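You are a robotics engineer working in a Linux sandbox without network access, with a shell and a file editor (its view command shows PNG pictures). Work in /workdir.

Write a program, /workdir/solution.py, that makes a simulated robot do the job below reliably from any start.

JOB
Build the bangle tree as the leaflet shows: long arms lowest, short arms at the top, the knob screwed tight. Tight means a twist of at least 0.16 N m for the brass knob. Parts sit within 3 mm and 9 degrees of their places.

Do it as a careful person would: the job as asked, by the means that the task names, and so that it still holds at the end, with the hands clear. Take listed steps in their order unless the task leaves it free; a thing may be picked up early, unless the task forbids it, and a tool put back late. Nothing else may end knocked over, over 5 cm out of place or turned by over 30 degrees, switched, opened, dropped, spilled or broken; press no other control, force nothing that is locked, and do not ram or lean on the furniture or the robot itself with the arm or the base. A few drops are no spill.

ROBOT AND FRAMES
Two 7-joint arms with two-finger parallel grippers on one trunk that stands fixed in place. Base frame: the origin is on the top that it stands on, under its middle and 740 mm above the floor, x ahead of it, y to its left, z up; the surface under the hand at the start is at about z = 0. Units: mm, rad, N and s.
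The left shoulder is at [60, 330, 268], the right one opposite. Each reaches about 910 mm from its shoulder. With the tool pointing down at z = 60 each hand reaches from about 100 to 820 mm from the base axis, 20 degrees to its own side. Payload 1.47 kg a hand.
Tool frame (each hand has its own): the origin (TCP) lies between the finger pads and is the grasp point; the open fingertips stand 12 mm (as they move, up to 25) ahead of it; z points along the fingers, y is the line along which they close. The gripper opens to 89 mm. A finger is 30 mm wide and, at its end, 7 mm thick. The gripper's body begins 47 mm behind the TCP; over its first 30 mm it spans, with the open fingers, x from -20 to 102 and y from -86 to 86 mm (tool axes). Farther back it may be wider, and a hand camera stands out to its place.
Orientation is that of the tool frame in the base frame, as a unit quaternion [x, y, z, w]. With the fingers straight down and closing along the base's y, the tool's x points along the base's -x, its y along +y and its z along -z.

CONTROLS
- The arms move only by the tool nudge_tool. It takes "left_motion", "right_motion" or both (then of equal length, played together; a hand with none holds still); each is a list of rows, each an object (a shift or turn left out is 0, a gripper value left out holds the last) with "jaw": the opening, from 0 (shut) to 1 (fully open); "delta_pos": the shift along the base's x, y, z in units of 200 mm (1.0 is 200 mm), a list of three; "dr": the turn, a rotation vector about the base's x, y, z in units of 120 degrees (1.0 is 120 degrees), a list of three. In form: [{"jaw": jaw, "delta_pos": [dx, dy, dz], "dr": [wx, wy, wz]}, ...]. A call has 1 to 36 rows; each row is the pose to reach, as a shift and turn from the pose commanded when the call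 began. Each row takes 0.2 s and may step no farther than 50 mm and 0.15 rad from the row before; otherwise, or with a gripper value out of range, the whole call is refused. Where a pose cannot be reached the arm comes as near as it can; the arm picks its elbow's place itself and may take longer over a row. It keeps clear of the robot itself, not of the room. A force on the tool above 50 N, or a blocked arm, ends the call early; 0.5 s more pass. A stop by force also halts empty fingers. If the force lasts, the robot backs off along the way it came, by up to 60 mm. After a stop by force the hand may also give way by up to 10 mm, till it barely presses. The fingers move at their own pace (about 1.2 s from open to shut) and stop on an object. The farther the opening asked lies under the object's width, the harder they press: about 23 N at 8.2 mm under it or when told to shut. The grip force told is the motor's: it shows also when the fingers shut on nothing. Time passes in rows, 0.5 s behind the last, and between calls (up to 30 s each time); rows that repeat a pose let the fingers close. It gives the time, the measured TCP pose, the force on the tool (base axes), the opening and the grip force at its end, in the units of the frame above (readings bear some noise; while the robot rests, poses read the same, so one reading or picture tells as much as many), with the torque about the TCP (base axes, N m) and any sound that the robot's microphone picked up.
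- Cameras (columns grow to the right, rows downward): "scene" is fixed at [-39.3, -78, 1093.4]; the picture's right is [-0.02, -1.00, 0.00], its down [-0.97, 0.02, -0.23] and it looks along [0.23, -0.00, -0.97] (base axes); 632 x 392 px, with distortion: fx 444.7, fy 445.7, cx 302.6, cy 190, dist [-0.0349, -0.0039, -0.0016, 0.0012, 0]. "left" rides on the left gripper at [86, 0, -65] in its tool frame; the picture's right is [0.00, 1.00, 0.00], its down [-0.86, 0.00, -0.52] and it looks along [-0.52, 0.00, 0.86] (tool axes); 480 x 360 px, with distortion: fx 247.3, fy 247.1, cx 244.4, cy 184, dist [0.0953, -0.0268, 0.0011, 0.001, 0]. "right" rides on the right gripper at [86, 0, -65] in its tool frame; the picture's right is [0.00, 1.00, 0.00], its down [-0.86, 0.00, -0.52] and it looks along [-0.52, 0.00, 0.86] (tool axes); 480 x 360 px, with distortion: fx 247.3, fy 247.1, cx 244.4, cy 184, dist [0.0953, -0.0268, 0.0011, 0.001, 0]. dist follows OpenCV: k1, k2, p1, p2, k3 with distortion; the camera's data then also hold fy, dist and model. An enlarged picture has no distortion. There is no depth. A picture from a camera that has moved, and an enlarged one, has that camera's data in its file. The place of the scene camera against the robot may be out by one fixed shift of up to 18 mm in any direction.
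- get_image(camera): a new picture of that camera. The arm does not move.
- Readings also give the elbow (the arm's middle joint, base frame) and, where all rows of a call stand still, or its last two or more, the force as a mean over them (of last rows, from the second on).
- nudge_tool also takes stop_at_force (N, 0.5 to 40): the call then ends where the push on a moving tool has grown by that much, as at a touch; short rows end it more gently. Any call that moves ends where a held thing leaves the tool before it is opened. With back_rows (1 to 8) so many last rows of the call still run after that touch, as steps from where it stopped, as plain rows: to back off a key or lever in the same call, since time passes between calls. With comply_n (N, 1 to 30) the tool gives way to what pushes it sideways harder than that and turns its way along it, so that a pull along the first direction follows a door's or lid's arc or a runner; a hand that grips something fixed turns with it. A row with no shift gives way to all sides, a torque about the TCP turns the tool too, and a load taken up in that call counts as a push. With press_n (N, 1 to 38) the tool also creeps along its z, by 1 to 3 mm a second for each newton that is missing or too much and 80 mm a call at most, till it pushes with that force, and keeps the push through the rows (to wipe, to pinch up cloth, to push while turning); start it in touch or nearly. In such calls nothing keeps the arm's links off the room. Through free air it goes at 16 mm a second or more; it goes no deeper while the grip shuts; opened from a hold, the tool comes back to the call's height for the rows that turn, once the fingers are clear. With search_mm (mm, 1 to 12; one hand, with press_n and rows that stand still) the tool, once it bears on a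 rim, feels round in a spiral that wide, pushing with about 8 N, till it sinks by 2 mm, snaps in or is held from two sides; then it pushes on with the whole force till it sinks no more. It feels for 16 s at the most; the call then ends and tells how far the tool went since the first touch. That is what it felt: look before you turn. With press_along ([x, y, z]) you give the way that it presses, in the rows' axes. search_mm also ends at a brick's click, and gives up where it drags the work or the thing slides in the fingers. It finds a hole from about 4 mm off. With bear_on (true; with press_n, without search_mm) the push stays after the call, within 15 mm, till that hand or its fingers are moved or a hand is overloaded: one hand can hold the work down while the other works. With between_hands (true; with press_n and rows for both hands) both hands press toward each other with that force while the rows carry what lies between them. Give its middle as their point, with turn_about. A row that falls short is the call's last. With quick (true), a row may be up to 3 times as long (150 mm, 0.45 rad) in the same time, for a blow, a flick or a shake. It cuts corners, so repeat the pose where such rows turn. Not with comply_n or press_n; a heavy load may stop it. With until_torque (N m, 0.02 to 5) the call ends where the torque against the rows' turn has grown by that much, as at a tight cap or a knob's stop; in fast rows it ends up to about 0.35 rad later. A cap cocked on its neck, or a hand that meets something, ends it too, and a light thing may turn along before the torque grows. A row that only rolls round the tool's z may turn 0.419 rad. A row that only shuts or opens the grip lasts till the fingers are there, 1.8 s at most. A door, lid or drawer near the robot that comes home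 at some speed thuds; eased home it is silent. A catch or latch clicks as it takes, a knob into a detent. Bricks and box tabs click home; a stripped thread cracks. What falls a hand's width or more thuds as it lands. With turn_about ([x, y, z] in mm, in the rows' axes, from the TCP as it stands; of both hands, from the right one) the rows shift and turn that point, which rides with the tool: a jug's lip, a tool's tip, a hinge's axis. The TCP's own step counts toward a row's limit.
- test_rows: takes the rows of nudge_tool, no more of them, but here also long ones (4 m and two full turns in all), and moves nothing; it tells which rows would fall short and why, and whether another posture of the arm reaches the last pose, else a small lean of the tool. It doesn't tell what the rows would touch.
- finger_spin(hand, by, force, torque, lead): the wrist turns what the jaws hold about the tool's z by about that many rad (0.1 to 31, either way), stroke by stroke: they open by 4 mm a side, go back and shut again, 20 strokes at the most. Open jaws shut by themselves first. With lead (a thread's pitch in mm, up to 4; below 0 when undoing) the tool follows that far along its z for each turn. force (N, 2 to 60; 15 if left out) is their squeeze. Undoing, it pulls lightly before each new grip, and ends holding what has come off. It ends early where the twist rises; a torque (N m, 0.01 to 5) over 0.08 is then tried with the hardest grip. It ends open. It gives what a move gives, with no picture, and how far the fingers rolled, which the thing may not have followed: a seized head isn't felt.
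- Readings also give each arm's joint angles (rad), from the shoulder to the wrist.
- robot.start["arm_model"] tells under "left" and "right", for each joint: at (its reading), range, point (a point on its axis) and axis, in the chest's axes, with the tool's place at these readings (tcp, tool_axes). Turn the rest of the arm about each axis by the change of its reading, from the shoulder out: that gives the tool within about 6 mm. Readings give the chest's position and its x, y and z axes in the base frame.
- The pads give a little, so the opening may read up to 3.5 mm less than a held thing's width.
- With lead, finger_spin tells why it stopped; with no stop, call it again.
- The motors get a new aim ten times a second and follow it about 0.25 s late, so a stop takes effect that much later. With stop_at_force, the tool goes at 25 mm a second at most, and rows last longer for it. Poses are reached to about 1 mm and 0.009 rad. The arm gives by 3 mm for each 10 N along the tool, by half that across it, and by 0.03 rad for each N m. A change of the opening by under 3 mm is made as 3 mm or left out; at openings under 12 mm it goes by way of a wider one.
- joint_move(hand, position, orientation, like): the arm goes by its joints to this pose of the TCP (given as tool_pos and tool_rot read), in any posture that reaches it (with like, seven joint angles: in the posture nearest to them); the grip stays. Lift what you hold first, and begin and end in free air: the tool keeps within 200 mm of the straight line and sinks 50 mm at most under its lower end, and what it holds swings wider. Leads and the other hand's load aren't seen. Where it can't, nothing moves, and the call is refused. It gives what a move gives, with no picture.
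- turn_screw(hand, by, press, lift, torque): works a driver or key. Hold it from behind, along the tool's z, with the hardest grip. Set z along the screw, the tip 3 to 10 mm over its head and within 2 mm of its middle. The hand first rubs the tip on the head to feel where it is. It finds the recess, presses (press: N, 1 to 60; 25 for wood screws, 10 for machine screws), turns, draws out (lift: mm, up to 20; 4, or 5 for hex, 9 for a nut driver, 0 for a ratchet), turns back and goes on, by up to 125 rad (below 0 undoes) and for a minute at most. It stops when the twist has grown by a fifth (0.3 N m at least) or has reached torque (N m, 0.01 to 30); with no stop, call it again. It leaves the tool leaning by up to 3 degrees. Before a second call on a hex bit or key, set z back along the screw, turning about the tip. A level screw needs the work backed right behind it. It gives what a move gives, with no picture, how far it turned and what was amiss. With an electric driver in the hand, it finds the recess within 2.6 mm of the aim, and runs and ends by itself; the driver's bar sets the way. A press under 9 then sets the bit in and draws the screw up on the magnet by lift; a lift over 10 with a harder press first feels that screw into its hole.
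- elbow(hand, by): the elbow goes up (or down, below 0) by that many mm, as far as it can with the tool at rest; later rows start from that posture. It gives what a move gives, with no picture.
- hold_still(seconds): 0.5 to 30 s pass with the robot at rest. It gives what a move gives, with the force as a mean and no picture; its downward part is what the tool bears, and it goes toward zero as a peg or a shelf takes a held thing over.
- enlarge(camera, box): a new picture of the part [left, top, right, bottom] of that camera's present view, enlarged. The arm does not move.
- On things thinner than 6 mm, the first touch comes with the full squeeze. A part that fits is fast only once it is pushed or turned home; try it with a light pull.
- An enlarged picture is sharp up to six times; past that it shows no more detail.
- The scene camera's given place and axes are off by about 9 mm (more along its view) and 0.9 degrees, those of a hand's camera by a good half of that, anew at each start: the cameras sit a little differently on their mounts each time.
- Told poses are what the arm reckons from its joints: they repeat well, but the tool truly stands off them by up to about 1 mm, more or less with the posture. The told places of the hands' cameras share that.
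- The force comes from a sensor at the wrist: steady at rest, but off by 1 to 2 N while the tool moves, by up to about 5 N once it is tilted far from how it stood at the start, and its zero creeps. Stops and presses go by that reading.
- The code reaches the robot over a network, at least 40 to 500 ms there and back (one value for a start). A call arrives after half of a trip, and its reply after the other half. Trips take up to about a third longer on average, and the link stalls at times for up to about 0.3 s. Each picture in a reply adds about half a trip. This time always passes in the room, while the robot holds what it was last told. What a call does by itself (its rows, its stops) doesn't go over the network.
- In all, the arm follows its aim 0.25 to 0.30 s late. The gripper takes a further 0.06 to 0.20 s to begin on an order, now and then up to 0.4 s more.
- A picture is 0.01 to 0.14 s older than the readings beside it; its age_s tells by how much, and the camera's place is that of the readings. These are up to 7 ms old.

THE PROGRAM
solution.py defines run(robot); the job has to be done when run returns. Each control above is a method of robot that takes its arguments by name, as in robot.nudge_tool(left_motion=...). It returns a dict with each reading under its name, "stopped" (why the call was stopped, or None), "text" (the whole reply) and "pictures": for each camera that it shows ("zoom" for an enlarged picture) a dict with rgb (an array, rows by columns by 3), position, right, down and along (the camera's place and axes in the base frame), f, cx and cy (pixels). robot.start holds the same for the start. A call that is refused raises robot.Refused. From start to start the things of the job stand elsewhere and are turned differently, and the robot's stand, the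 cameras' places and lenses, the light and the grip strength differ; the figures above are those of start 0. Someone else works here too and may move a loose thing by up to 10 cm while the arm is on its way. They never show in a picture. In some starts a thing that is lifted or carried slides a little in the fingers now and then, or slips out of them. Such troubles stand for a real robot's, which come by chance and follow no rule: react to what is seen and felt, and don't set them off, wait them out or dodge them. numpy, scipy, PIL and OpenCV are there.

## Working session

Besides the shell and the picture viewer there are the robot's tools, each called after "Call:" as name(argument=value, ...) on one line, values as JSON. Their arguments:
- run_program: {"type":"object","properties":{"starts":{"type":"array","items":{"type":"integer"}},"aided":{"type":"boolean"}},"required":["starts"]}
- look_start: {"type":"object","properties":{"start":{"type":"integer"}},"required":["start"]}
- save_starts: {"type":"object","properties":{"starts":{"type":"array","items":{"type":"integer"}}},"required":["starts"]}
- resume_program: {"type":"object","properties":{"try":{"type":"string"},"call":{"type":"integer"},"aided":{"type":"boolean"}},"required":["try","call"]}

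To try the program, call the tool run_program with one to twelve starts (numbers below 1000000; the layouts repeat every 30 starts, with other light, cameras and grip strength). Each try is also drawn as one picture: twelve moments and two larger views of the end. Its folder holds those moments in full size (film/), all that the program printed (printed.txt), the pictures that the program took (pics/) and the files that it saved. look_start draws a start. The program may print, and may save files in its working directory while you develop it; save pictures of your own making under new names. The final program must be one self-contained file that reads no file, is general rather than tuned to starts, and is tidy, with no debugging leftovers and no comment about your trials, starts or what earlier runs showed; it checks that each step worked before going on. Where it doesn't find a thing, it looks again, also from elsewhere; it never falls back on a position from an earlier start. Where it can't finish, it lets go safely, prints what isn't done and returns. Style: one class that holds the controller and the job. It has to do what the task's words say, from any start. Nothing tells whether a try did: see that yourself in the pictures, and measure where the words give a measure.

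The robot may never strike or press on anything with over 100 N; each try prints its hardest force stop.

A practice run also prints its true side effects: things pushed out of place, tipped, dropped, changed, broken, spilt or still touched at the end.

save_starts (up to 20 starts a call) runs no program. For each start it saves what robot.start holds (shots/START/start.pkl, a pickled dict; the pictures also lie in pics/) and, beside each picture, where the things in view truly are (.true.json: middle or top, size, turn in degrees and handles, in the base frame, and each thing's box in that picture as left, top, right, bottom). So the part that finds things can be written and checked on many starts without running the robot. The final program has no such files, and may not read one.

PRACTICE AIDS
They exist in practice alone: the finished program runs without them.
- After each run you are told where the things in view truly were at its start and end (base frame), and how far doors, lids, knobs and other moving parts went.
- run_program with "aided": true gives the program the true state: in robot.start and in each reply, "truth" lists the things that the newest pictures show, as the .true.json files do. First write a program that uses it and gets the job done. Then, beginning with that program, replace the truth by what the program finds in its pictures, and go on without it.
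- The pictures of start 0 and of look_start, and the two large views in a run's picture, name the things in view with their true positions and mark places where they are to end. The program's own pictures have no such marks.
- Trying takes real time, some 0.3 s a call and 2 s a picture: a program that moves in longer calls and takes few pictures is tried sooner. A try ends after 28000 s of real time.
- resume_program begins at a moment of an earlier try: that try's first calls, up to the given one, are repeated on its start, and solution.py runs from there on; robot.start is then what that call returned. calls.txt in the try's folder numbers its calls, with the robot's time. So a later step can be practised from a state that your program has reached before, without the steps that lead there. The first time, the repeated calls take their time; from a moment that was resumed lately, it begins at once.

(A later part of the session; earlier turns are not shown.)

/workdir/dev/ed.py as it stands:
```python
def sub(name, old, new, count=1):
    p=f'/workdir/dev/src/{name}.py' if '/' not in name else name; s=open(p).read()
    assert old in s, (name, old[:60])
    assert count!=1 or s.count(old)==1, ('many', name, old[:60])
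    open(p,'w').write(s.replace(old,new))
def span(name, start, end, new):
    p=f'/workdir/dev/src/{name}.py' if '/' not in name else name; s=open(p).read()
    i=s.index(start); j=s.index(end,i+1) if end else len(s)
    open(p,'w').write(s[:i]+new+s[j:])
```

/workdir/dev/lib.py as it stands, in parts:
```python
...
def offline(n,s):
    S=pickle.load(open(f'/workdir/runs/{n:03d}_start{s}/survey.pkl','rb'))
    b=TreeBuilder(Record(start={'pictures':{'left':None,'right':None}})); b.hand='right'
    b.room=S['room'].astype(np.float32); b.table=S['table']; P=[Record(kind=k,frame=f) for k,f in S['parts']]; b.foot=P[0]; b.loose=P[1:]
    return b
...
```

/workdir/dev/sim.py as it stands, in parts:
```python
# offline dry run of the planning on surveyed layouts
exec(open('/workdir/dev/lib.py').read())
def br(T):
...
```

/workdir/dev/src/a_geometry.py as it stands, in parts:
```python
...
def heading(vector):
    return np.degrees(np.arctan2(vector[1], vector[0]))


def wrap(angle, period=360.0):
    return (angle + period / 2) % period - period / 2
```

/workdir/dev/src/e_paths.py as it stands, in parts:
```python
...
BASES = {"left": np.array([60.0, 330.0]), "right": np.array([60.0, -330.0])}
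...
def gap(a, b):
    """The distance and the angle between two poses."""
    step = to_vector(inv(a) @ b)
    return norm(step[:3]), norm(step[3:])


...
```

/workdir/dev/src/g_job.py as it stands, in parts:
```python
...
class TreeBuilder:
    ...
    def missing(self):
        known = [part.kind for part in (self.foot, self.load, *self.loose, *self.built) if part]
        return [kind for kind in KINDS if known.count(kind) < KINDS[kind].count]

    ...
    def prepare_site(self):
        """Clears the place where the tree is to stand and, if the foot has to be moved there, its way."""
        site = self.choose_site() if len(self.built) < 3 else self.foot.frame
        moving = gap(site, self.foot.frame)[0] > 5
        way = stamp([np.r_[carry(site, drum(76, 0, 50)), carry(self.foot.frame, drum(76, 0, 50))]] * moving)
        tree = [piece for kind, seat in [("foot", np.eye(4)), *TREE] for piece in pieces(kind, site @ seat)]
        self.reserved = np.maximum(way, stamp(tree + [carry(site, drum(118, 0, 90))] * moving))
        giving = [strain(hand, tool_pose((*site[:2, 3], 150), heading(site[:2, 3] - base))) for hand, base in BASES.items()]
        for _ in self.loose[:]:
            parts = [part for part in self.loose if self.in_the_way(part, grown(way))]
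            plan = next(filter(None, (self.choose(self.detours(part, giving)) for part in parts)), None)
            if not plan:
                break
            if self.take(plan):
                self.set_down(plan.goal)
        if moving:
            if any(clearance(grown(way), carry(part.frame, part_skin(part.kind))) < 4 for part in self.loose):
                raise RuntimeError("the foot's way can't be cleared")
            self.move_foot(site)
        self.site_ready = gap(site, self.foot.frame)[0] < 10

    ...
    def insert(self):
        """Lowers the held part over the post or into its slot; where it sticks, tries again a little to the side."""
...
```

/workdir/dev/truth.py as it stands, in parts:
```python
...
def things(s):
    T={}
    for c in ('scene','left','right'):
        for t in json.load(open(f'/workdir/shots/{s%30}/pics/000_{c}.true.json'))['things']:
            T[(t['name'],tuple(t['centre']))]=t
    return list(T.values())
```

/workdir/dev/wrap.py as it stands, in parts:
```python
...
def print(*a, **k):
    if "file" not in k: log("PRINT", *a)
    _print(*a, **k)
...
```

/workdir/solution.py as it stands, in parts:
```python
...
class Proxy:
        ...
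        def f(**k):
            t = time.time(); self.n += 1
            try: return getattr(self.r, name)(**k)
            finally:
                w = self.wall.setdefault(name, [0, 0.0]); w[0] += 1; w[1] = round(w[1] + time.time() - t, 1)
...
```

```bash
cd /workdir && cat dev/src/d_find.py dev/src/e_paths.py dev/src/f_room.py
```

```text
# ------------------------------------------------------------------ finding things

def round_kind(model, colour, count, rings, turns, width, floor):
    return Record(shape=model, colour=colour, count=count, rings=rings, turns=turns, width=width, floor=floor, length=0)


def arm_kind(length, colour):
    return Record(shape=arm_shape(length), colour=colour, count=4, rings=None, width=8.0, floor=3.0, length=length)


# rings: the radii and the height of circles to look for; width and floor: where the fingers take it.
KINDS = {
    "foot": round_kind(foot_shape(), "white", 1, ((74.7,), 15.6), range(0, 90, 15), 8.9, 150.0),
    "dish": round_kind(dish_shape(), "white", 1, ((56.0,), 13.0), (0,), 30.0, 15.0),
    "spool": round_kind(spool_shape(), "white", 2, ((24.0, 7.0), 32.0), (0,), 47.5, 2.5),
    "pale hub": round_kind(hub_shape(0), "wood", 2, ((29.0,), 11.0), range(0, 90, 9), 58.0, 2.5),
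    "dark hub": round_kind(hub_shape(45), "dark", 1, ((29.0,), 11.0), range(0, 90, 9), 58.0, 2.5),
    "knob": round_kind(knob_shape(), "brass", 1, ((23.0,), 3.9), (0,), 29.0, 6.5),
    "long arm": arm_kind(103, "green"),
    "medium arm": arm_kind(84, "pink"),
    "short arm": arm_kind(65, "blue"),
}
ON_TABLE = (20, 20, 3, 0.01, 0.01, 0.3)


def tints(view):
    """Per pixel log(red / green), log(blue / green) and log(green), each less that of the table top."""
    if "tints" not in view.fields:
        logs = np.log(cv2.GaussianBlur(view.rgb.astype(np.float32), (0, 0), 0.8) + 4)
        result = np.dstack([logs[..., 0] - logs[..., 1], logs[..., 2] - logs[..., 1], logs[..., 1]])
        places = np.argwhere(np.ones(result.shape[:2], bool))[::7]
        pixels, wood = result[places[:, 0], places[:, 1]], np.array([0.22, -0.32, 0])
        near = np.where(on_plane(view, places[:, ::-1], 0)[:, 0] < 500, 1, 0.02)
        for width in (0.09, 0.07, 0.05, 0.04, 0.04):
            weights = near * np.exp(-0.5 * (norm(pixels[:, :2] - wood[:2], axis=1) / width) ** 2) + 1e-12
            wood = weights @ pixels / weights.sum()
        view.fields["tints"] = result - wood.astype(np.float32)
    return view.fields["tints"]


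def colour_mask(view, colour):
    red, blue, light = np.moveaxis(tints(view), 2, 0)
    return {"green": (red < -0.22) & (blue < -0.2 - 1.1 * red) & (blue > -0.15),
            "blue": (red < -0.28) & (blue > 0.4),
            "pink": (red > -0.06) & (red < 0.22) & (blue > 0.17) & (light > -0.55),
            "white": (red < -0.08) & (red > -0.4) & (blue > 0.15) & (light > -0.3),
            "brass": (blue < -0.15) & (red > -0.2),
            "dark": (blue > 0.05) & (red > -0.15) & (light < -0.2),
            "wood": np.hypot(red, blue) < 0.15}[colour]


def outline(view, kind, frame):
    """The pixels that a part covers."""
    mask = np.zeros(view.rgb.shape[:2], np.uint8)
    for corners in KINDS[kind].shape.pieces:
        pixels = project(view, carry(frame, corners))[0].clip(-2000, 2000)
        cv2.fillConvexPoly(mask, cv2.convexHull(np.round(pixels * 8).astype(np.int32)), 1, shift=3)
    return mask > 0


def ring_guesses(view, radii, height):
    """Places where circles of these radii show at that height."""
    scale, eye = 1.5, view.frame[:3, 3]
    rows, columns = view.rgb.shape[:2]
    span = on_plane(view, list(product((0, columns), (0, rows))), height)[:, :2].clip(eye[:2] - 550, eye[:2] + 550)
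    xs, ys = (np.arange(low, high, scale) for low, high in zip(span.min(0), span.max(0)))
    grid = np.dstack([*np.meshgrid(xs, ys), np.full((len(ys), len(xs)), height)])
    pixels = project(view, grid)[0].astype(np.float32)
    flat = cv2.remap(view.rgb, pixels, None, cv2.INTER_LINEAR, borderMode=cv2.BORDER_REPLICATE)
    field, grain = edge_field(Record(rgb=flat, fields={}), 1.0)
    field = field[..., :2] / (field[..., 2:] + 4 * grain)
    half = int(radii[0] / scale) + 3
    x, y = np.meshgrid(*[np.arange(-half, half + 1) * scale] * 2)
    kernel = sum(np.exp(-0.5 * ((np.hypot(x, y) - radius) / 1.2) ** 2) / radius for radius in radii)
    angle = 2 * np.arctan2(y, x)
    scores = sum(cv2.filter2D(field[..., i], -1, kernel * part / kernel.sum(), borderType=cv2.BORDER_CONSTANT)
                 for i, part in enumerate((np.cos(angle), np.sin(angle))))
    peaks = (scores == cv2.dilate(scores, np.ones((21, 21)))) & (scores > 0.25)
    return [pose((*place[:2], 0)) for place in grid[peaks][np.argsort(-scores[peaks])[:8]]]


def blob_guesses(view, colour, areas):
    """The middle and the long axis of each patch of that colour with an area (mm2) in that range."""
    count, labels = cv2.connectedComponents(colour_mask(view, colour).astype(np.uint8))
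    guesses = []
    for label in np.flatnonzero(np.bincount(labels.ravel())[1:] > 25) + 1:
        points = on_plane(view, np.argwhere(labels == label)[:, ::-1], 12)
        if areas[0] < len(points) * (project(view, points.mean(0))[1] / view.f) ** 2 < areas[1]:
            middle, sides, angle = cv2.minAreaRect(points[:, :2].astype(np.float32))
            guesses.append(pose((*middle, 0), angle + 90 * (sides[1] > sides[0])))
    return guesses


def looks_right(view, kind, frame):
    """Whether the picture has the part's colour there, wood around it, and for a spool its dark bore."""
    inside = outline(view, kind, frame)
    if inside.sum() < 40 or colour_mask(view, KINDS[kind].colour)[inside].mean() < 0.3:
        return False
    around = (cv2.dilate(inside.astype(np.uint8), np.ones((15, 15))) > 0) & ~inside
    if (colour_mask(view, "wood") & (tints(view)[..., 2] > -0.7))[around].mean() < 0.4:
        return False
    if kind != "spool":
        return True
    bore, face = (np.median(lookup(tints(view)[..., 2], project(view, carry(frame, ring(radius, 32)))[0][None]))
                  for radius in (3, 16))
    return bore < face - 0.15


def recognise(view, kind, guesses, reach):
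    """The fit of a part that stands on the table near one of these poses, or None if it isn't plainly there."""
    model = KINDS[kind].shape
    frame, score = search(view, model, guesses, reach)
    if score < 0.45:
        return None
    result = fit([view], model, frame, ON_TABLE, width=2.5)
    share = result.count / max(len(visible_edges(view, model, result.frame, whole=True)[0]), 1)
    result.merit = score * share
    return result if share > 0.45 and looks_right(view, kind, result.frame) else None


def spot(view, kinds):
    """The parts of these kinds that a picture shows standing on the table."""
    found = []
    for kind in kinds:
        about = KINDS[kind]
        if about.rings:
            guesses, turns, reach = ring_guesses(view, *about.rings), about.turns, 12 if "hub" in kind else 3
        else:
            guesses = blob_guesses(view, about.colour, (5 * about.length, 40 * about.length))
            turns, reach = [flip + turn for flip in (0, 180) for turn in range(-12, 13, 3)], 12
        for guess in guesses:
            inside = outline(view, kind, guess)
            if inside.sum() >= 40 and colour_mask(view, about.colour)[inside].mean() > 0.15:
                seen = recognise(view, kind, [guess @ pose(yaw=turn) for turn in turns], reach)
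                found += [Record(kind=kind, frame=levelled(seen.frame), merit=seen.merit)] if seen else []
    return found


def levelled(frame):
    return pose((*frame[:2, 3], 0), heading(frame[:, 0]))


def merge(sightings):
    """One part for each cluster of sightings; of each kind the most convincing ones, as many as there are."""
    parts = []
    for seen in sorted(sightings, key=lambda seen: -seen.merit):
        same = [part for part in parts if norm(part.frame[:2, 3] - seen.frame[:2, 3]) < 25]
        if not same:
            parts.append(Record(**vars(seen)))
        elif same[0].kind == seen.kind:
            same[0].merit += 0.3 * seen.merit
    parts.sort(key=lambda part: -part.merit)
    return [part for kind in KINDS for part in [part for part in parts if part.kind == kind][:KINDS[kind].count]]


def adjoint(frame):
    """Turns a small motion in the axes of `frame` into the same motion in the axes that it is given in."""
    turn = frame[:3, :3]
    return np.block([[turn, np.cross(frame[:3, 3], turn.T).T], [np.zeros((3, 3)), turn]])


def calibrate(views, parts):
    """For each hand the correction of its camera's told pose that makes the views agree on the parts."""
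    hands = sorted({view.hand for view in views})
    spreads = np.r_[[8, 8, 8, 0.015, 0.015, 0.015] * len(hands), [0.3, 0.3, 0.3, 6e-4, 6e-4, 6e-4] * len(views),
                    [30, 30, 0.2, 0.002, 0.002, 0.5] * len(parts)]
    slot = np.eye(len(spreads)).reshape(-1, 6, len(spreads))
    slopes, errors = [], []
    for (i, view), (j, part) in product(enumerate(views, len(hands)), enumerate(parts, len(hands) + len(views))):
        seen = recognise(view, part.kind, [part.frame], 14)
        if seen:
            root = np.linalg.cholesky(seen.information + 1e-9 * np.eye(6)).T
            slopes.append(root @ (slot[j] - adjoint(inv(seen.frame) @ view.frame) @ (slot[hands.index(view.hand)] + slot[i])))
            errors.append(root @ to_vector(inv(part.frame) @ seen.frame))
    slopes, errors = np.reshape(slopes, (-1, 6, len(spreads))), np.reshape(errors, (-1, 6))
    weights = np.ones(len(errors))
    for _ in range(8):
        weighted = slopes * weights[:, None, None]
        change = np.linalg.solve(np.tensordot(weighted, slopes, ((0, 1), (0, 1))) + np.diag(spreads ** -2.0),
                                 np.tensordot(errors, weighted))
        weights = 1 / (1 + ((slopes @ change - errors) ** 2).sum(1) / 6)
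    return dict(zip(hands, map(from_vector, change.reshape(-1, 6))))


# ------------------------------------------------------------------ paths

BASES = {"left": np.array([60.0, 330.0]), "right": np.array([60.0, -330.0])}
SHOULDER_HEIGHT, WRIST = 268.0, (0.0, 0.0, -247.0)
CAMERA = pose((86.3, 0, -65.2)) @ pose(pitch=-31.1) @ pose(yaw=90)


def tool_pose(place, yaw, lean=0.0):
    """Fingers down, the camera toward `yaw`, the gripper's body leaning toward the camera's side."""
    return pose(place, yaw, lean, 180)


def tool_yaw(tool):
    return heading(tool[:3, 1]) + 90


def between(a, b, share):
    turn = Rotation.from_matrix(b[:3, :3] @ a[:3, :3].T).as_rotvec()
    result = from_vector(np.r_[0, 0, 0, turn * share]) @ a
    result[:3, 3] = a[:3, 3] + (b[:3, 3] - a[:3, 3]) * share
    return result


def gap(a, b):
    """The distance and the angle between two poses."""
    step = to_vector(inv(a) @ b)
    return norm(step[:3]), norm(step[3:])


def polar(base, tool):
    """Radius, bearing, height and the camera's direction against that bearing, about an arm's base."""
    offset = tool[:2, 3] - base
    return np.array([norm(offset), heading(offset), tool[2, 3], wrap(tool_yaw(tool) - heading(offset))])


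def swing(base, a, b):
    """Poses from a to b that go round the arm's base and never turn the camera through the wrist's stop."""
    first, last = polar(base, a), polar(base, b)
    slants = [pose(yaw=-tool_yaw(tool)) @ shifted(tool, -tool[:3, 3]) for tool in (a, b)]
    count = int(max(abs(last - first) / (14, 800 / max(first[0], last[0]), np.inf, 7))) + 2
    poses = []
    for share in np.arange(1, count + 1) / count:
        radius, bearing, height, twist = first + (last - first) * share
        place = carry(pose((*base, height), bearing), (radius, 0, 0))
        poses.append(pose(place, bearing + twist) @ between(*slants, share))
    return poses


def strain(hand, tool):
    """A rough measure of how awkward a pose is for an arm; 100 and more is out of the question."""
    wrist = carry(tool, WRIST) - (*BASES[hand], SHOULDER_HEIGHT)
    radius, bearing, _, twist = polar(BASES[hand], tool)
    twist = max(abs(twist), abs(wrap(tool_yaw(tool) - heading(wrist))))
    limits = ((norm(wrist[:2]), 320, 175), (radius, 240, 90), (norm(wrist), 560, 715), (twist, 40, 181), (abs(bearing), 75, 135))
    shares = [max(0.0, (value - easy) / (limit - easy)) for value, easy, limit in limits]
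    return sum(3 * share ** 2 + 100 * (share > 1) for share in shares)


def paced(poses, stride):
    """Poses for one row each along a path, easing in and out."""
    lengths = [max(far / stride, angle / 0.13, 1e-6) for far, angle in map(gap, poses[:-1], poses[1:])]
    marks = np.r_[0, np.cumsum(lengths)]
    count = int(np.ceil(marks[-1])) + (2 if marks[-1] > 0.3 else 0)
    speeds = np.minimum(np.minimum(np.arange(count), np.arange(count)[::-1]) + 1, 3)
    places = np.interp(np.cumsum(speeds) / speeds.sum() * marks[-1], marks, np.arange(len(poses)))
    legs = np.minimum(places.astype(int), len(poses) - 2)
    return [between(poses[leg], poses[leg + 1], place - leg) for leg, place in zip(legs, places)]


def as_rows(start, poses):
    return [{"delta_pos": ((goal[:3, 3] - start[:3, 3]) / 200).tolist(),
             "dr": (Rotation.from_matrix(goal[:3, :3] @ start[:3, :3].T).as_rotvec() / np.radians(120)).tolist()}
            for goal in poses]


# ------------------------------------------------------------------ what stands in the way

CELL, ORIGIN, GRID = 2.0, np.array([-240.0, -1260.0]), (570, 1050)
MARGINS = (2, 4, 8, 14)


def cells(points):
    index = np.round((points[..., :2] - ORIGIN) / CELL).astype(int).clip(0, np.array(GRID) - 1)
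    return index[..., 0], index[..., 1]


def disc(radius):
    x, y = np.mgrid[-radius:radius + 1, -radius:radius + 1]
    return (np.hypot(x, y) <= radius + 0.3).astype(np.uint8)


def stamp(bodies):
    """A map of heights under convex bodies given by their corners."""
    heights = np.zeros(GRID, np.float32)
    for corners in sorted(bodies, key=lambda corners: corners[:, 2].max()):
        pixels = np.round((corners[:, 1::-1] - ORIGIN[::-1]) / CELL * 8).astype(np.int32)
        cv2.fillConvexPoly(heights, cv2.convexHull(pixels), float(corners[:, 2].max()), shift=3)
    return heights


def large_patches(mask, area):
    _, labels, sizes, _ = cv2.connectedComponentsWithStats(mask.astype(np.uint8), connectivity=4)
    return np.isin(labels, 1 + np.flatnonzero(sizes[1:, cv2.CC_STAT_AREA] > area))


def bare_table(view, parts):
    """The pixels that show the table top, or parts of the job on it."""
    wood = colour_mask(view, "wood") & (edge_field(view, 0.8)[0][..., 2] < 0.005)
    known = cv2.dilate(np.any([outline(view, part.kind, part.frame) for part in parts], 0).astype(np.uint8), disc(6))
    return large_patches(cv2.morphologyEx(wood | known, cv2.MORPH_OPEN, disc(2)), 2500)


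def map_room(views, parts):
    """Heights of what is no part of the job, and where the table is bare.

    Boards lean back; the rest stands upright, and is boxed in by groups since some of it has the table's colour.
    """
    grid = np.dstack([*np.indices(GRID) * CELL + ORIGIN[:, None, None], np.zeros(GRID)])
    bare, seen = np.zeros(GRID, bool), np.zeros(GRID, bool)
    for view in views:
        pixels = project(view, grid)[0]
        bare |= lookup(bare_table(view, parts).astype(np.float32), pixels) > 0.9
        seen |= lookup(np.ones(view.rgb.shape[:2], np.float32), pixels) > 0.9
    top = np.argwhere(large_patches(bare, 15000))
    table = cv2.fillConvexPoly(np.zeros(GRID, np.uint8), cv2.convexHull(top[:, ::-1].astype(np.int32)), 1)
    table = cv2.erode(table, disc(6)) > 0
    ahead = np.maximum.accumulate(table, 0) & (grid[..., 0] > 470)
    covered = (seen & ~bare & (table | ahead) & (grid[..., 0] > 160)).astype(np.uint8)
    covered = cv2.morphologyEx(covered, cv2.MORPH_OPEN, disc(6))
    boards = cv2.dilate(cv2.morphologyEx(covered, cv2.MORPH_OPEN, disc(30)), disc(14)) * covered * ahead
    rise = 2.0 * CELL * np.cumsum(np.maximum.accumulate(boards, 0), 0)
    groups = cv2.connectedComponents(cv2.dilate(covered * (rise == 0), disc(14)))[1] * covered * (rise == 0)
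    for group in np.unique(groups)[1:]:
        rows, columns = np.nonzero(groups == group)
        covered[rows.min():rows.max() + 1, columns.min():columns.max() + 1] = 1
    heights = np.where(rise > 0, np.minimum(rise + 10, 300), 100 * covered)
    return heights.astype(np.float32), table & bare


def tip_lead(opening):
    """How far the fingertips stand ahead of the grasp point."""
    return np.interp(opening, (0, 8, 27, 58, 89), (24.0, 24.2, 23.8, 20.5, 11.6))


def finger_bodies(opening):
    """The two fingers as convex bodies in the tool frame: pad, backing and linkage."""
    inner, tip = opening / 2, tip_lead(opening)
    knee_y, knee_z = (np.interp(opening, (8, 27, 58, 89), values) for values in ((56, 64, 76, 87), (-38, -43, -54, -69)))
    finger = [box((-15.5, 15.5), (inner, inner + 7), (tip - 41, tip)),
              box((-8, 8), (inner + 7, inner + 13.5), (tip - 45, tip - 10)),
              box((-16, 16), (inner + 1, inner + 18), (tip - 37, -47)),
              np.r_[box((-8, 8), (inner + 12,), (tip - 36,)), box((-8, 8), (40, knee_y), (knee_z + 3, knee_z - 15))]]
    return finger + [corners * (1, -1, 1) for corners in finger]


HAND_BODIES = [
    np.r_[box((-26, 26), (-50, 50), (-47,)), box((-37, 37), (-53, 53), (-150,))],
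    box((-58, -30), (-25, 25), (-120, -82)),
    np.r_[box((35,), (-6, 6), (-128, -119)), box((82,), (-6, 6), (-97, -86))],
    np.array([(x, y, z) for y in (-14, 14) for x, z in ((75, -77), (98, -65), (110, -86), (92, -98))], float),
    drum(48, -290, -150),
]


def skin(bodies, spacing):
    """Points all over the surface of convex bodies."""
    points = []
    for corners in bodies:
        for a, b, c in corners[ConvexHull(corners).simplices]:
            count = int(max(norm(a - b), norm(b - c), norm(c - a)) / spacing) + 2
            u, v = np.tril_indices(count + 1)
            points.append(a + np.outer(u, b - a) / count + np.outer(v, c - b) / count)
    points = np.vstack(points)
    return points[np.unique(np.round(points / spacing * 1.3), axis=0, return_index=True)[1]]


@lru_cache(None)
def tool_skin(opening):
    return np.r_[skin(finger_bodies(opening), 4), skin(HAND_BODIES, 7)]


@lru_cache(None)
def part_skin(kind):
    return skin(KINDS[kind].shape.pieces, 5)


def grown(heights):
    """The map of heights grown by each of the margins."""
    maps = [cv2.dilate(heights, disc(round(margin / CELL))) for margin in MARGINS]
    return [np.where(heights > 0, heights + margin, 0) for heights, margin in zip(maps, MARGINS)]


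def clearance(maps, points):
    """The widest of the margins that the points keep from everything, or 0."""
    index, kept = cells(points), 0
    for margin, heights in zip(MARGINS, maps):
        if (points[:, 2] < heights[index]).any():
            break
        kept = margin
    return kept


def arch(path, points, heights):
    """The path raised, in one rise and one fall, so that these points of the tool pass over the heights."""
    needed = []
    for tool in path:
        placed = carry(tool, points)
        needed.append(tool[2, 3] + max(0, (np.maximum(heights[cells(placed)], MARGINS[-1]) - placed[:, 2]).max()))
    needed = np.array(needed)
    needed = np.maximum(needed, np.maximum(np.r_[needed[1:], 0], np.r_[0, needed[:-1]]))
    levels = np.minimum(np.maximum.accumulate(needed), np.maximum.accumulate(needed[::-1])[::-1])
    return [shifted(tool, (level - tool[2, 3]) * UP) for tool, level in zip(path, levels)]
```

```bash
cd /workdir && sed -n 430,462p dev/src/g_job.py; python3 - <<'E'
import sys; sys.path.insert(0,'/workdir/dev')
from ed import *
sub('g_job','moving = gap(site, self.foot.frame)[0] > 5','moving = bool(gap(site, self.foot.frame)[0] > 5)')
E
time python3 dev/sim.py 21:0 20:2 22:3 22:9 22:13 22:16 22:4
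```

```text
    # -------------------------------------------------------------- planning

    def is_barred(self, hand, tool):
        return any(hand == other and norm(tool[:3, 3] - bad[:3, 3]) < 15 and gap(tool, bad)[1] < 0.2 for other, bad in self.barred)

    def effort(self, hand, tool):
        return strain(hand, tool) + 100 * self.is_barred(hand, tool)

    def rate(self, part, frames, choices, room, maps):
        """The cost of the tool's pose, by the part's frame, the grasp and the hand, with the fingers open by `room`."""
        points, known = tool_skin(round(KINDS[part.kind].width + room)), {}

        def cost(tool):
            key = (tool.round(2) + 0.0).tobytes()
            if key not in known:
                efforts = np.array([self.effort(hand, tool) for hand in BASES])
                known[key] = efforts + (CROWDING[clearance(maps, carry(tool, points))] if efforts.min() < 100 else 0)
            return known[key]

        return np.array([[cost(frame @ grasp) for grasp in choices] for frame in frames]).reshape(-1, len(choices), len(BASES))

    def plans(self, part, goals, for_tree, extra=0.0):
        """Ways to bring the part to one of the goals."""
        choices, costs = grasps(part.kind, for_tree)
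        maps, hands = self.obstacles(part), list(BASES)
        costs = costs + extra + [1.5 * (hand != self.hand) for hand in hands]
        costs = costs + self.rate(part, [part.frame], choices, GRASP_ROOM, maps) + self.rate(part, goals, choices, RELEASE_ROOM, maps)
        return [Record(cost=costs[goal, grasp, hand], part=part, goal=goals[goal], grasp=choices[grasp], hand=hands[hand],
                       for_tree=for_tree) for goal, grasp, hand in np.argwhere(costs < 100)]

    def spots(self, part):
        """Poses on the bare table, clear of everything and of the tree to come, where the part could be put down."""
        free = self.table & (self.heights(part) == 0) & (self.reserved == 0)
0 19 cpu 28 r>ma:3.3 rdi:2.2 rph:1.3 rla:1.6 rla:3.1 lla:3.1 lla:4.6 rsp:8.7 rdh:2.2 rma:1.2 rma:1.3 rma:2.4 rma:2.9 rsp:7.5 lph:3.0 lsa:1.4 lsa:2.1 rsa:2.7 rsa:3.0 rkn:2.5
Setback: no way was found to bring a short arm to its place
FAIL 
2 17 cpu 32 r>sp:3.7 r>kn:4.7 rdi:2.2 rph:1.3 rla:1.9 rla:2.4 lla:4.0 lla:2.9 lsp:8.8 rdh:3.7 rma:1.6 rma:4.0 rma:4.7 rma:5.0 rsp:6.0 lph:2.9 lsa:1.8 lsa:2.8 rsa:2.9
Setback: no way was found to bring a pale hub to its place
FAIL 
3 13 cpu 34 r>sp:3.0 r>dh:3.5 r>fo:1.5 FOOT[219 -625 0|47 0] rdi:2.5 rph:1.5 rla:1.6 rla:2.1 rla:4.4 r>la:8.4 rla:4.9 rsp:7.2 rdh:2.3 rma:2.0 rma:2.7 rma:3.9 l>ma:6.6 rma:3.0 rsp:6.9
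Setback: no way was found to bring a medium arm to its place
FAIL 
9 11 cpu 41 r>di:3.1 r>sp:3.5 r>fo:1.7 FOOT[348 -494 0|82 0] rdi:2.1 rph:1.3 rla:1.6 rla:1.7 rla:2.4 rla:8.0 rsp:7.1 rdh:2.2 rma:1.2 rma:3.4 l>ma:8.1 rma:2.8
13 19 cpu 27 r>sp:3.0 r>sp:3.7 r>fo:0.8 FOOT[342 -511 0|74 0] rdi:2.1 rph:1.5 rla:1.6 rla:2.5 rla:2.9 rla:7.6 rsp:7.4 rdh:5.3 rma:1.2 rma:1.6 rma:1.9 rma:4.5 rsp:6.0 rph:2.9 rsa:1.2 rsa:1.5 rsa:2.7 rsa:2.5 rkn:5.0
16 19 cpu 17 rdi:2.1 rph:1.3 rla:2.6 rla:2.9 lla:3.8 lla:3.3 lsp:8.0 rdh:4.9 rma:1.3 rma:1.6 lma:3.3 lma:4.7 lsp:9.0 lph:0.9 lsa:1.9 rsa:3.4 rsa:2.0 rsa:2.1 rkn:2.5
4 19 cpu 23 rdi:2.2 rph:1.4 rla:2.2 rla:2.8 lla:3.1 lla:5.2 lsp:7.2 rdh:3.7 rma:1.5 rma:2.0 lma:3.0 lma:4.0 lsp:6.0 lph:1.7 lsa:1.6 lsa:1.9 lsa:5.1 lsa:8.7 rkn:4.0
real	3m23.076s
user	3m13.886s
sys	0m8.886s
```

```bash
cd /workdir && cat > dev/t11.py <<'E'
exec(open('/workdir/dev/lib.py').read())
for a in sys.argv[1:]:
    n,s=map(int,a.split(':')); o=offline(n,s); print(s,o.missing(),[(p.kind,p.frame[:2,3].round().tolist()) for p in (o.foot,*o.loose)])
E
python3 dev/t11.py 20:2 22:3 22:9
```

```text
2 [] [('foot', [280.0, -96.0]), ('dish', [370.0, -269.0]), ('spool', [412.0, -77.0]), ('spool', [199.0, -231.0]), ('pale hub', [317.0, -488.0]), ('pale hub', [149.0, -134.0]), ('dark hub', [483.0, -456.0]), ('knob', [197.0, -418.0]), ('long arm', [355.0, 59.0]), ('long arm', [338.0, 102.0]), ('long arm', [463.0, 224.0]), ('long arm', [323.0, 201.0]), ('medium arm', [364.0, 15.0]), ('medium arm', [472.0, 150.0]), ('medium arm', [139.0, 90.0]), ('medium arm', [304.0, 300.0]), ('short arm', [269.0, 240.0]), ('short arm', [143.0, 153.0]), ('short arm', [152.0, 200.0]), ('short arm', [115.0, 250.0])]
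3 ['pale hub'] [('foot', [229.0, -365.0]), ('dish', [370.0, -614.0]), ('spool', [403.0, -483.0]), ('spool', [143.0, -731.0]), ('pale hub', [343.0, -752.0]), ('dark hub', [192.0, -540.0]), ('knob', [431.0, -728.0]), ('long arm', [306.0, -202.0]), ('long arm', [513.0, -109.0]), ('long arm', [281.0, -145.0]), ('long arm', [359.0, -370.0]), ('medium arm', [355.0, -104.0]), ('medium arm', [340.0, -29.0]), ('medium arm', [159.0, -235.0]), ('medium arm', [160.0, -195.0]), ('short arm', [126.0, -13.0]), ('short arm', [255.0, 20.0]), ('short arm', [242.0, -101.0]), ('short arm', [108.0, -128.0])]
9 [] [('foot', [218.0, -344.0]), ('dish', [385.0, -533.0]), ('spool', [235.0, -498.0]), ('spool', [430.0, -670.0]), ('pale hub', [428.0, -341.0]), ('pale hub', [215.0, -658.0]), ('dark hub', [155.0, -510.0]), ('knob', [340.0, -666.0]), ('long arm', [430.0, -44.0]), ('long arm', [398.0, -161.0]), ('long arm', [357.0, -94.0]), ('long arm', [343.0, -261.0]), ('medium arm', [453.0, 18.0]), ('medium arm', [376.0, 42.0]), ('medium arm', [92.0, -213.0]), ('medium arm', [64.0, -255.0]), ('short arm', [71.0, 107.0]), ('short arm', [145.0, -55.0]), ('short arm', [174.0, 6.0]), ('short arm', [169.0, -126.0])]
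```

View /workdir/pics/a.png

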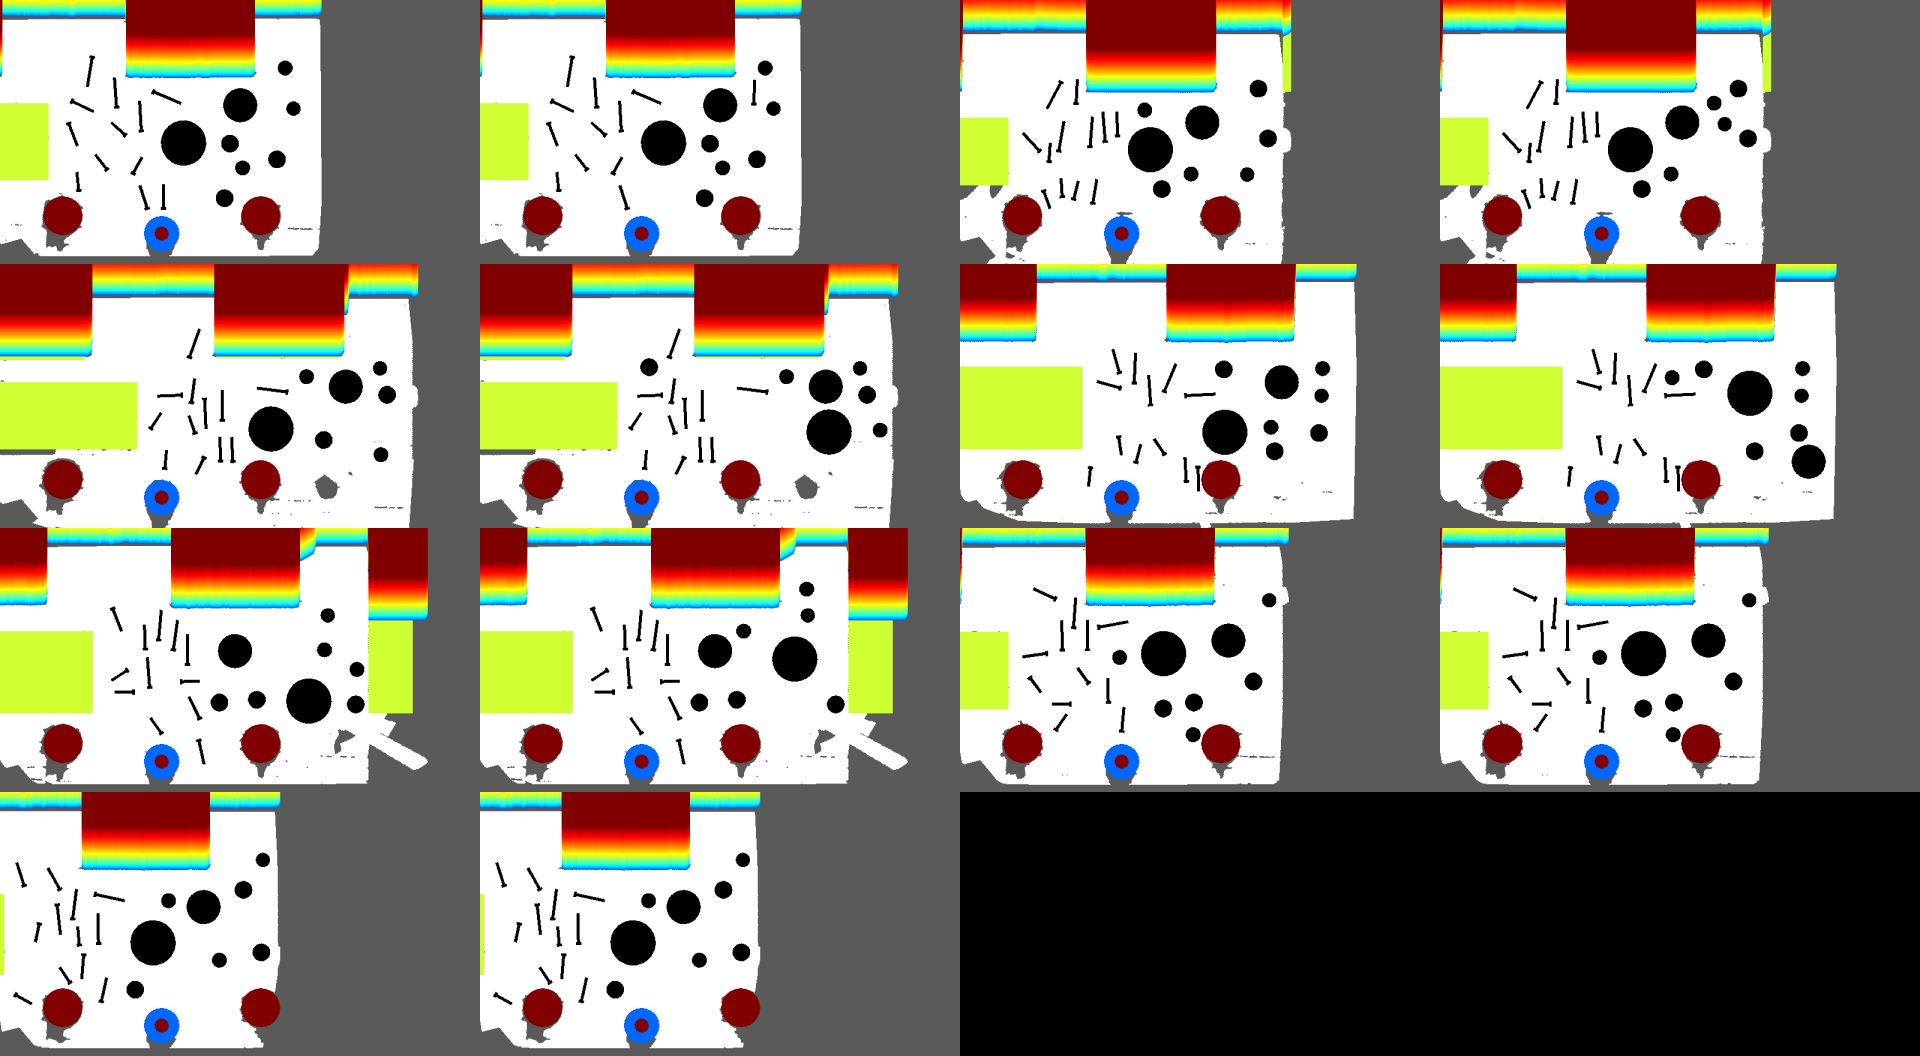

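```bash
cd /workdir && cat dev/truth.py; ls shots | tr '\n' ' '; cat > dev/t12.py <<'E'
exec(open('/workdir/dev/lib.py').read())
from truth import *
for s in range(30):
    T=things(s)
    out=[]
    for t in (T.values() if isinstance(T,dict) else T):
        out.append(t)
    if s==0: print(out[:3])
E
python3 dev/t12.py
```

```text
import json
def things(s):
    T={}
    for c in ('scene','left','right'):
        for t in json.load(open(f'/workdir/shots/{s%30}/pics/000_{c}.true.json'))['things']:
            T[(t['name'],tuple(t['centre']))]=t
    return list(T.values())
0 1 10 11 12 13 14 15 16 17 18 19 2 20 21 22 23 24 25 26 27 28 29 3 4 5 6 7 8 9 [{'name': 'marble foot', 'centre': [303.0, -72.0, 98.0], 'size': [150.0, 150.0, 196.0], 'yaw': 58.0, 'tilt': 0, 'foot_top_z': [0.0, 196.0], 'box': [326, -8, 502, 94]}, {'name': 'pin dish', 'centre': [429.0, -261.0, 20.0], 'size': [112.0, 112.0, 40.0], 'yaw': 165.0, 'tilt': 0, 'foot_top_z': [0.0, 40.0], 'box': [214, 91, 281, 159]}, {'name': 'pale hub', 'centre': [118.0, -210.0, 11.0], 'size': [58.0, 58.0, 22.0], 'yaw': 179.0, 'tilt': 0, 'foot_top_z': [0.0, 22.0]}]
```

```bash
cd /workdir && cat > dev/t12.py <<'E'
exec(open('/workdir/dev/lib.py').read())
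from truth import *
for s in range(30):
    T=things(s); out=[]
    for t in T:
        c=np.array(t['centre'][:2])
        for h,b in {**BASES,'pole':np.zeros(2)}.items():
            d=norm(c-b)
            if d<140: out.append('%s %s %s d%.0f yaw%.0f(rel %.0f)'%(h[0],t['name'],c.tolist(),d,t['yaw'],wrap(t['yaw']-heading(c-b))))
    print(s,len(T),'; '.join(out))
E
python3 dev/t12.py
```

```text
0 16 r pale hub [118.0, -210.0] d133 yaw179(rel 115); p medium arm [122.0, -5.0] d122 yaw-1(rel 1); p medium arm [121.0, 60.0] d135 yaw18(rel -8)
1 16 p medium arm [34.0, 100.0] d106 yaw103(rel 32)
2 16 
3 16 p short arm [127.0, -13.0] d128 yaw-5(rel 1)
4 16 l short arm [166.0, 322.0] d106 yaw34(rel 38)
5 16 p pale hub [124.0, 38.0] d130 yaw74(rel 57)
6 16 r spool [193.0, -320.0] d133 yaw-113(rel -117)
7 16 
8 16 r short arm [118.0, -206.0] d137 yaw4(rel -61)
9 16 r medium arm [61.0, -256.0] d74 yaw-178(rel 93); r medium arm [99.0, -214.0] d122 yaw3(rel -68)
10 16 
11 16 p medium arm [104.0, 88.0] d136 yaw-28(rel -68)
12 16 p short arm [116.0, -32.0] d120 yaw29(rel 44)
13 16 p medium arm [32.0, -131.0] d135 yaw-168(rel -92)
14 16 
15 16 p medium arm [13.0, -135.0] d136 yaw152(rel -124); p short arm [119.0, 10.0] d119 yaw-6(rel -11)
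16 16 p medium arm [139.0, -4.0] d139 yaw-5(rel -3); r spool [91.0, -238.0] d97 yaw-80(rel -151)
17 16 p medium arm [102.0, 51.0] d114 yaw-124(rel -151)
18 16 p medium arm [81.0, -67.0] d105 yaw74(rel 114)
19 16 p short arm [91.0, -58.0] d108 yaw-36(rel -3)
20 16 
21 16 
22 16 r pale hub [132.0, -444.0] d135 yaw-78(rel -20)
23 16 r dark hub [114.0, -205.0] d136 yaw166(rel 99); p medium arm [122.0, -8.0] d122 yaw13(rel 17); r pale hub [116.0, -443.0] d126 yaw-81(rel -17)
24 16 r pale hub [62.0, -456.0] d126 yaw104(rel -167); r short arm [188.0, -294.0] d133 yaw-19(rel -35)
25 16 
26 16 p short arm [109.0, 44.0] d118 yaw-72(rel -94)
27 16 r spool [166.0, -391.0] d122 yaw-93(rel -63)
28 16 r pale hub [91.0, -224.0] d110 yaw-153(rel 133)
29 16 l short arm [180.0, 300.0] d124 yaw-17(rel -3)
```

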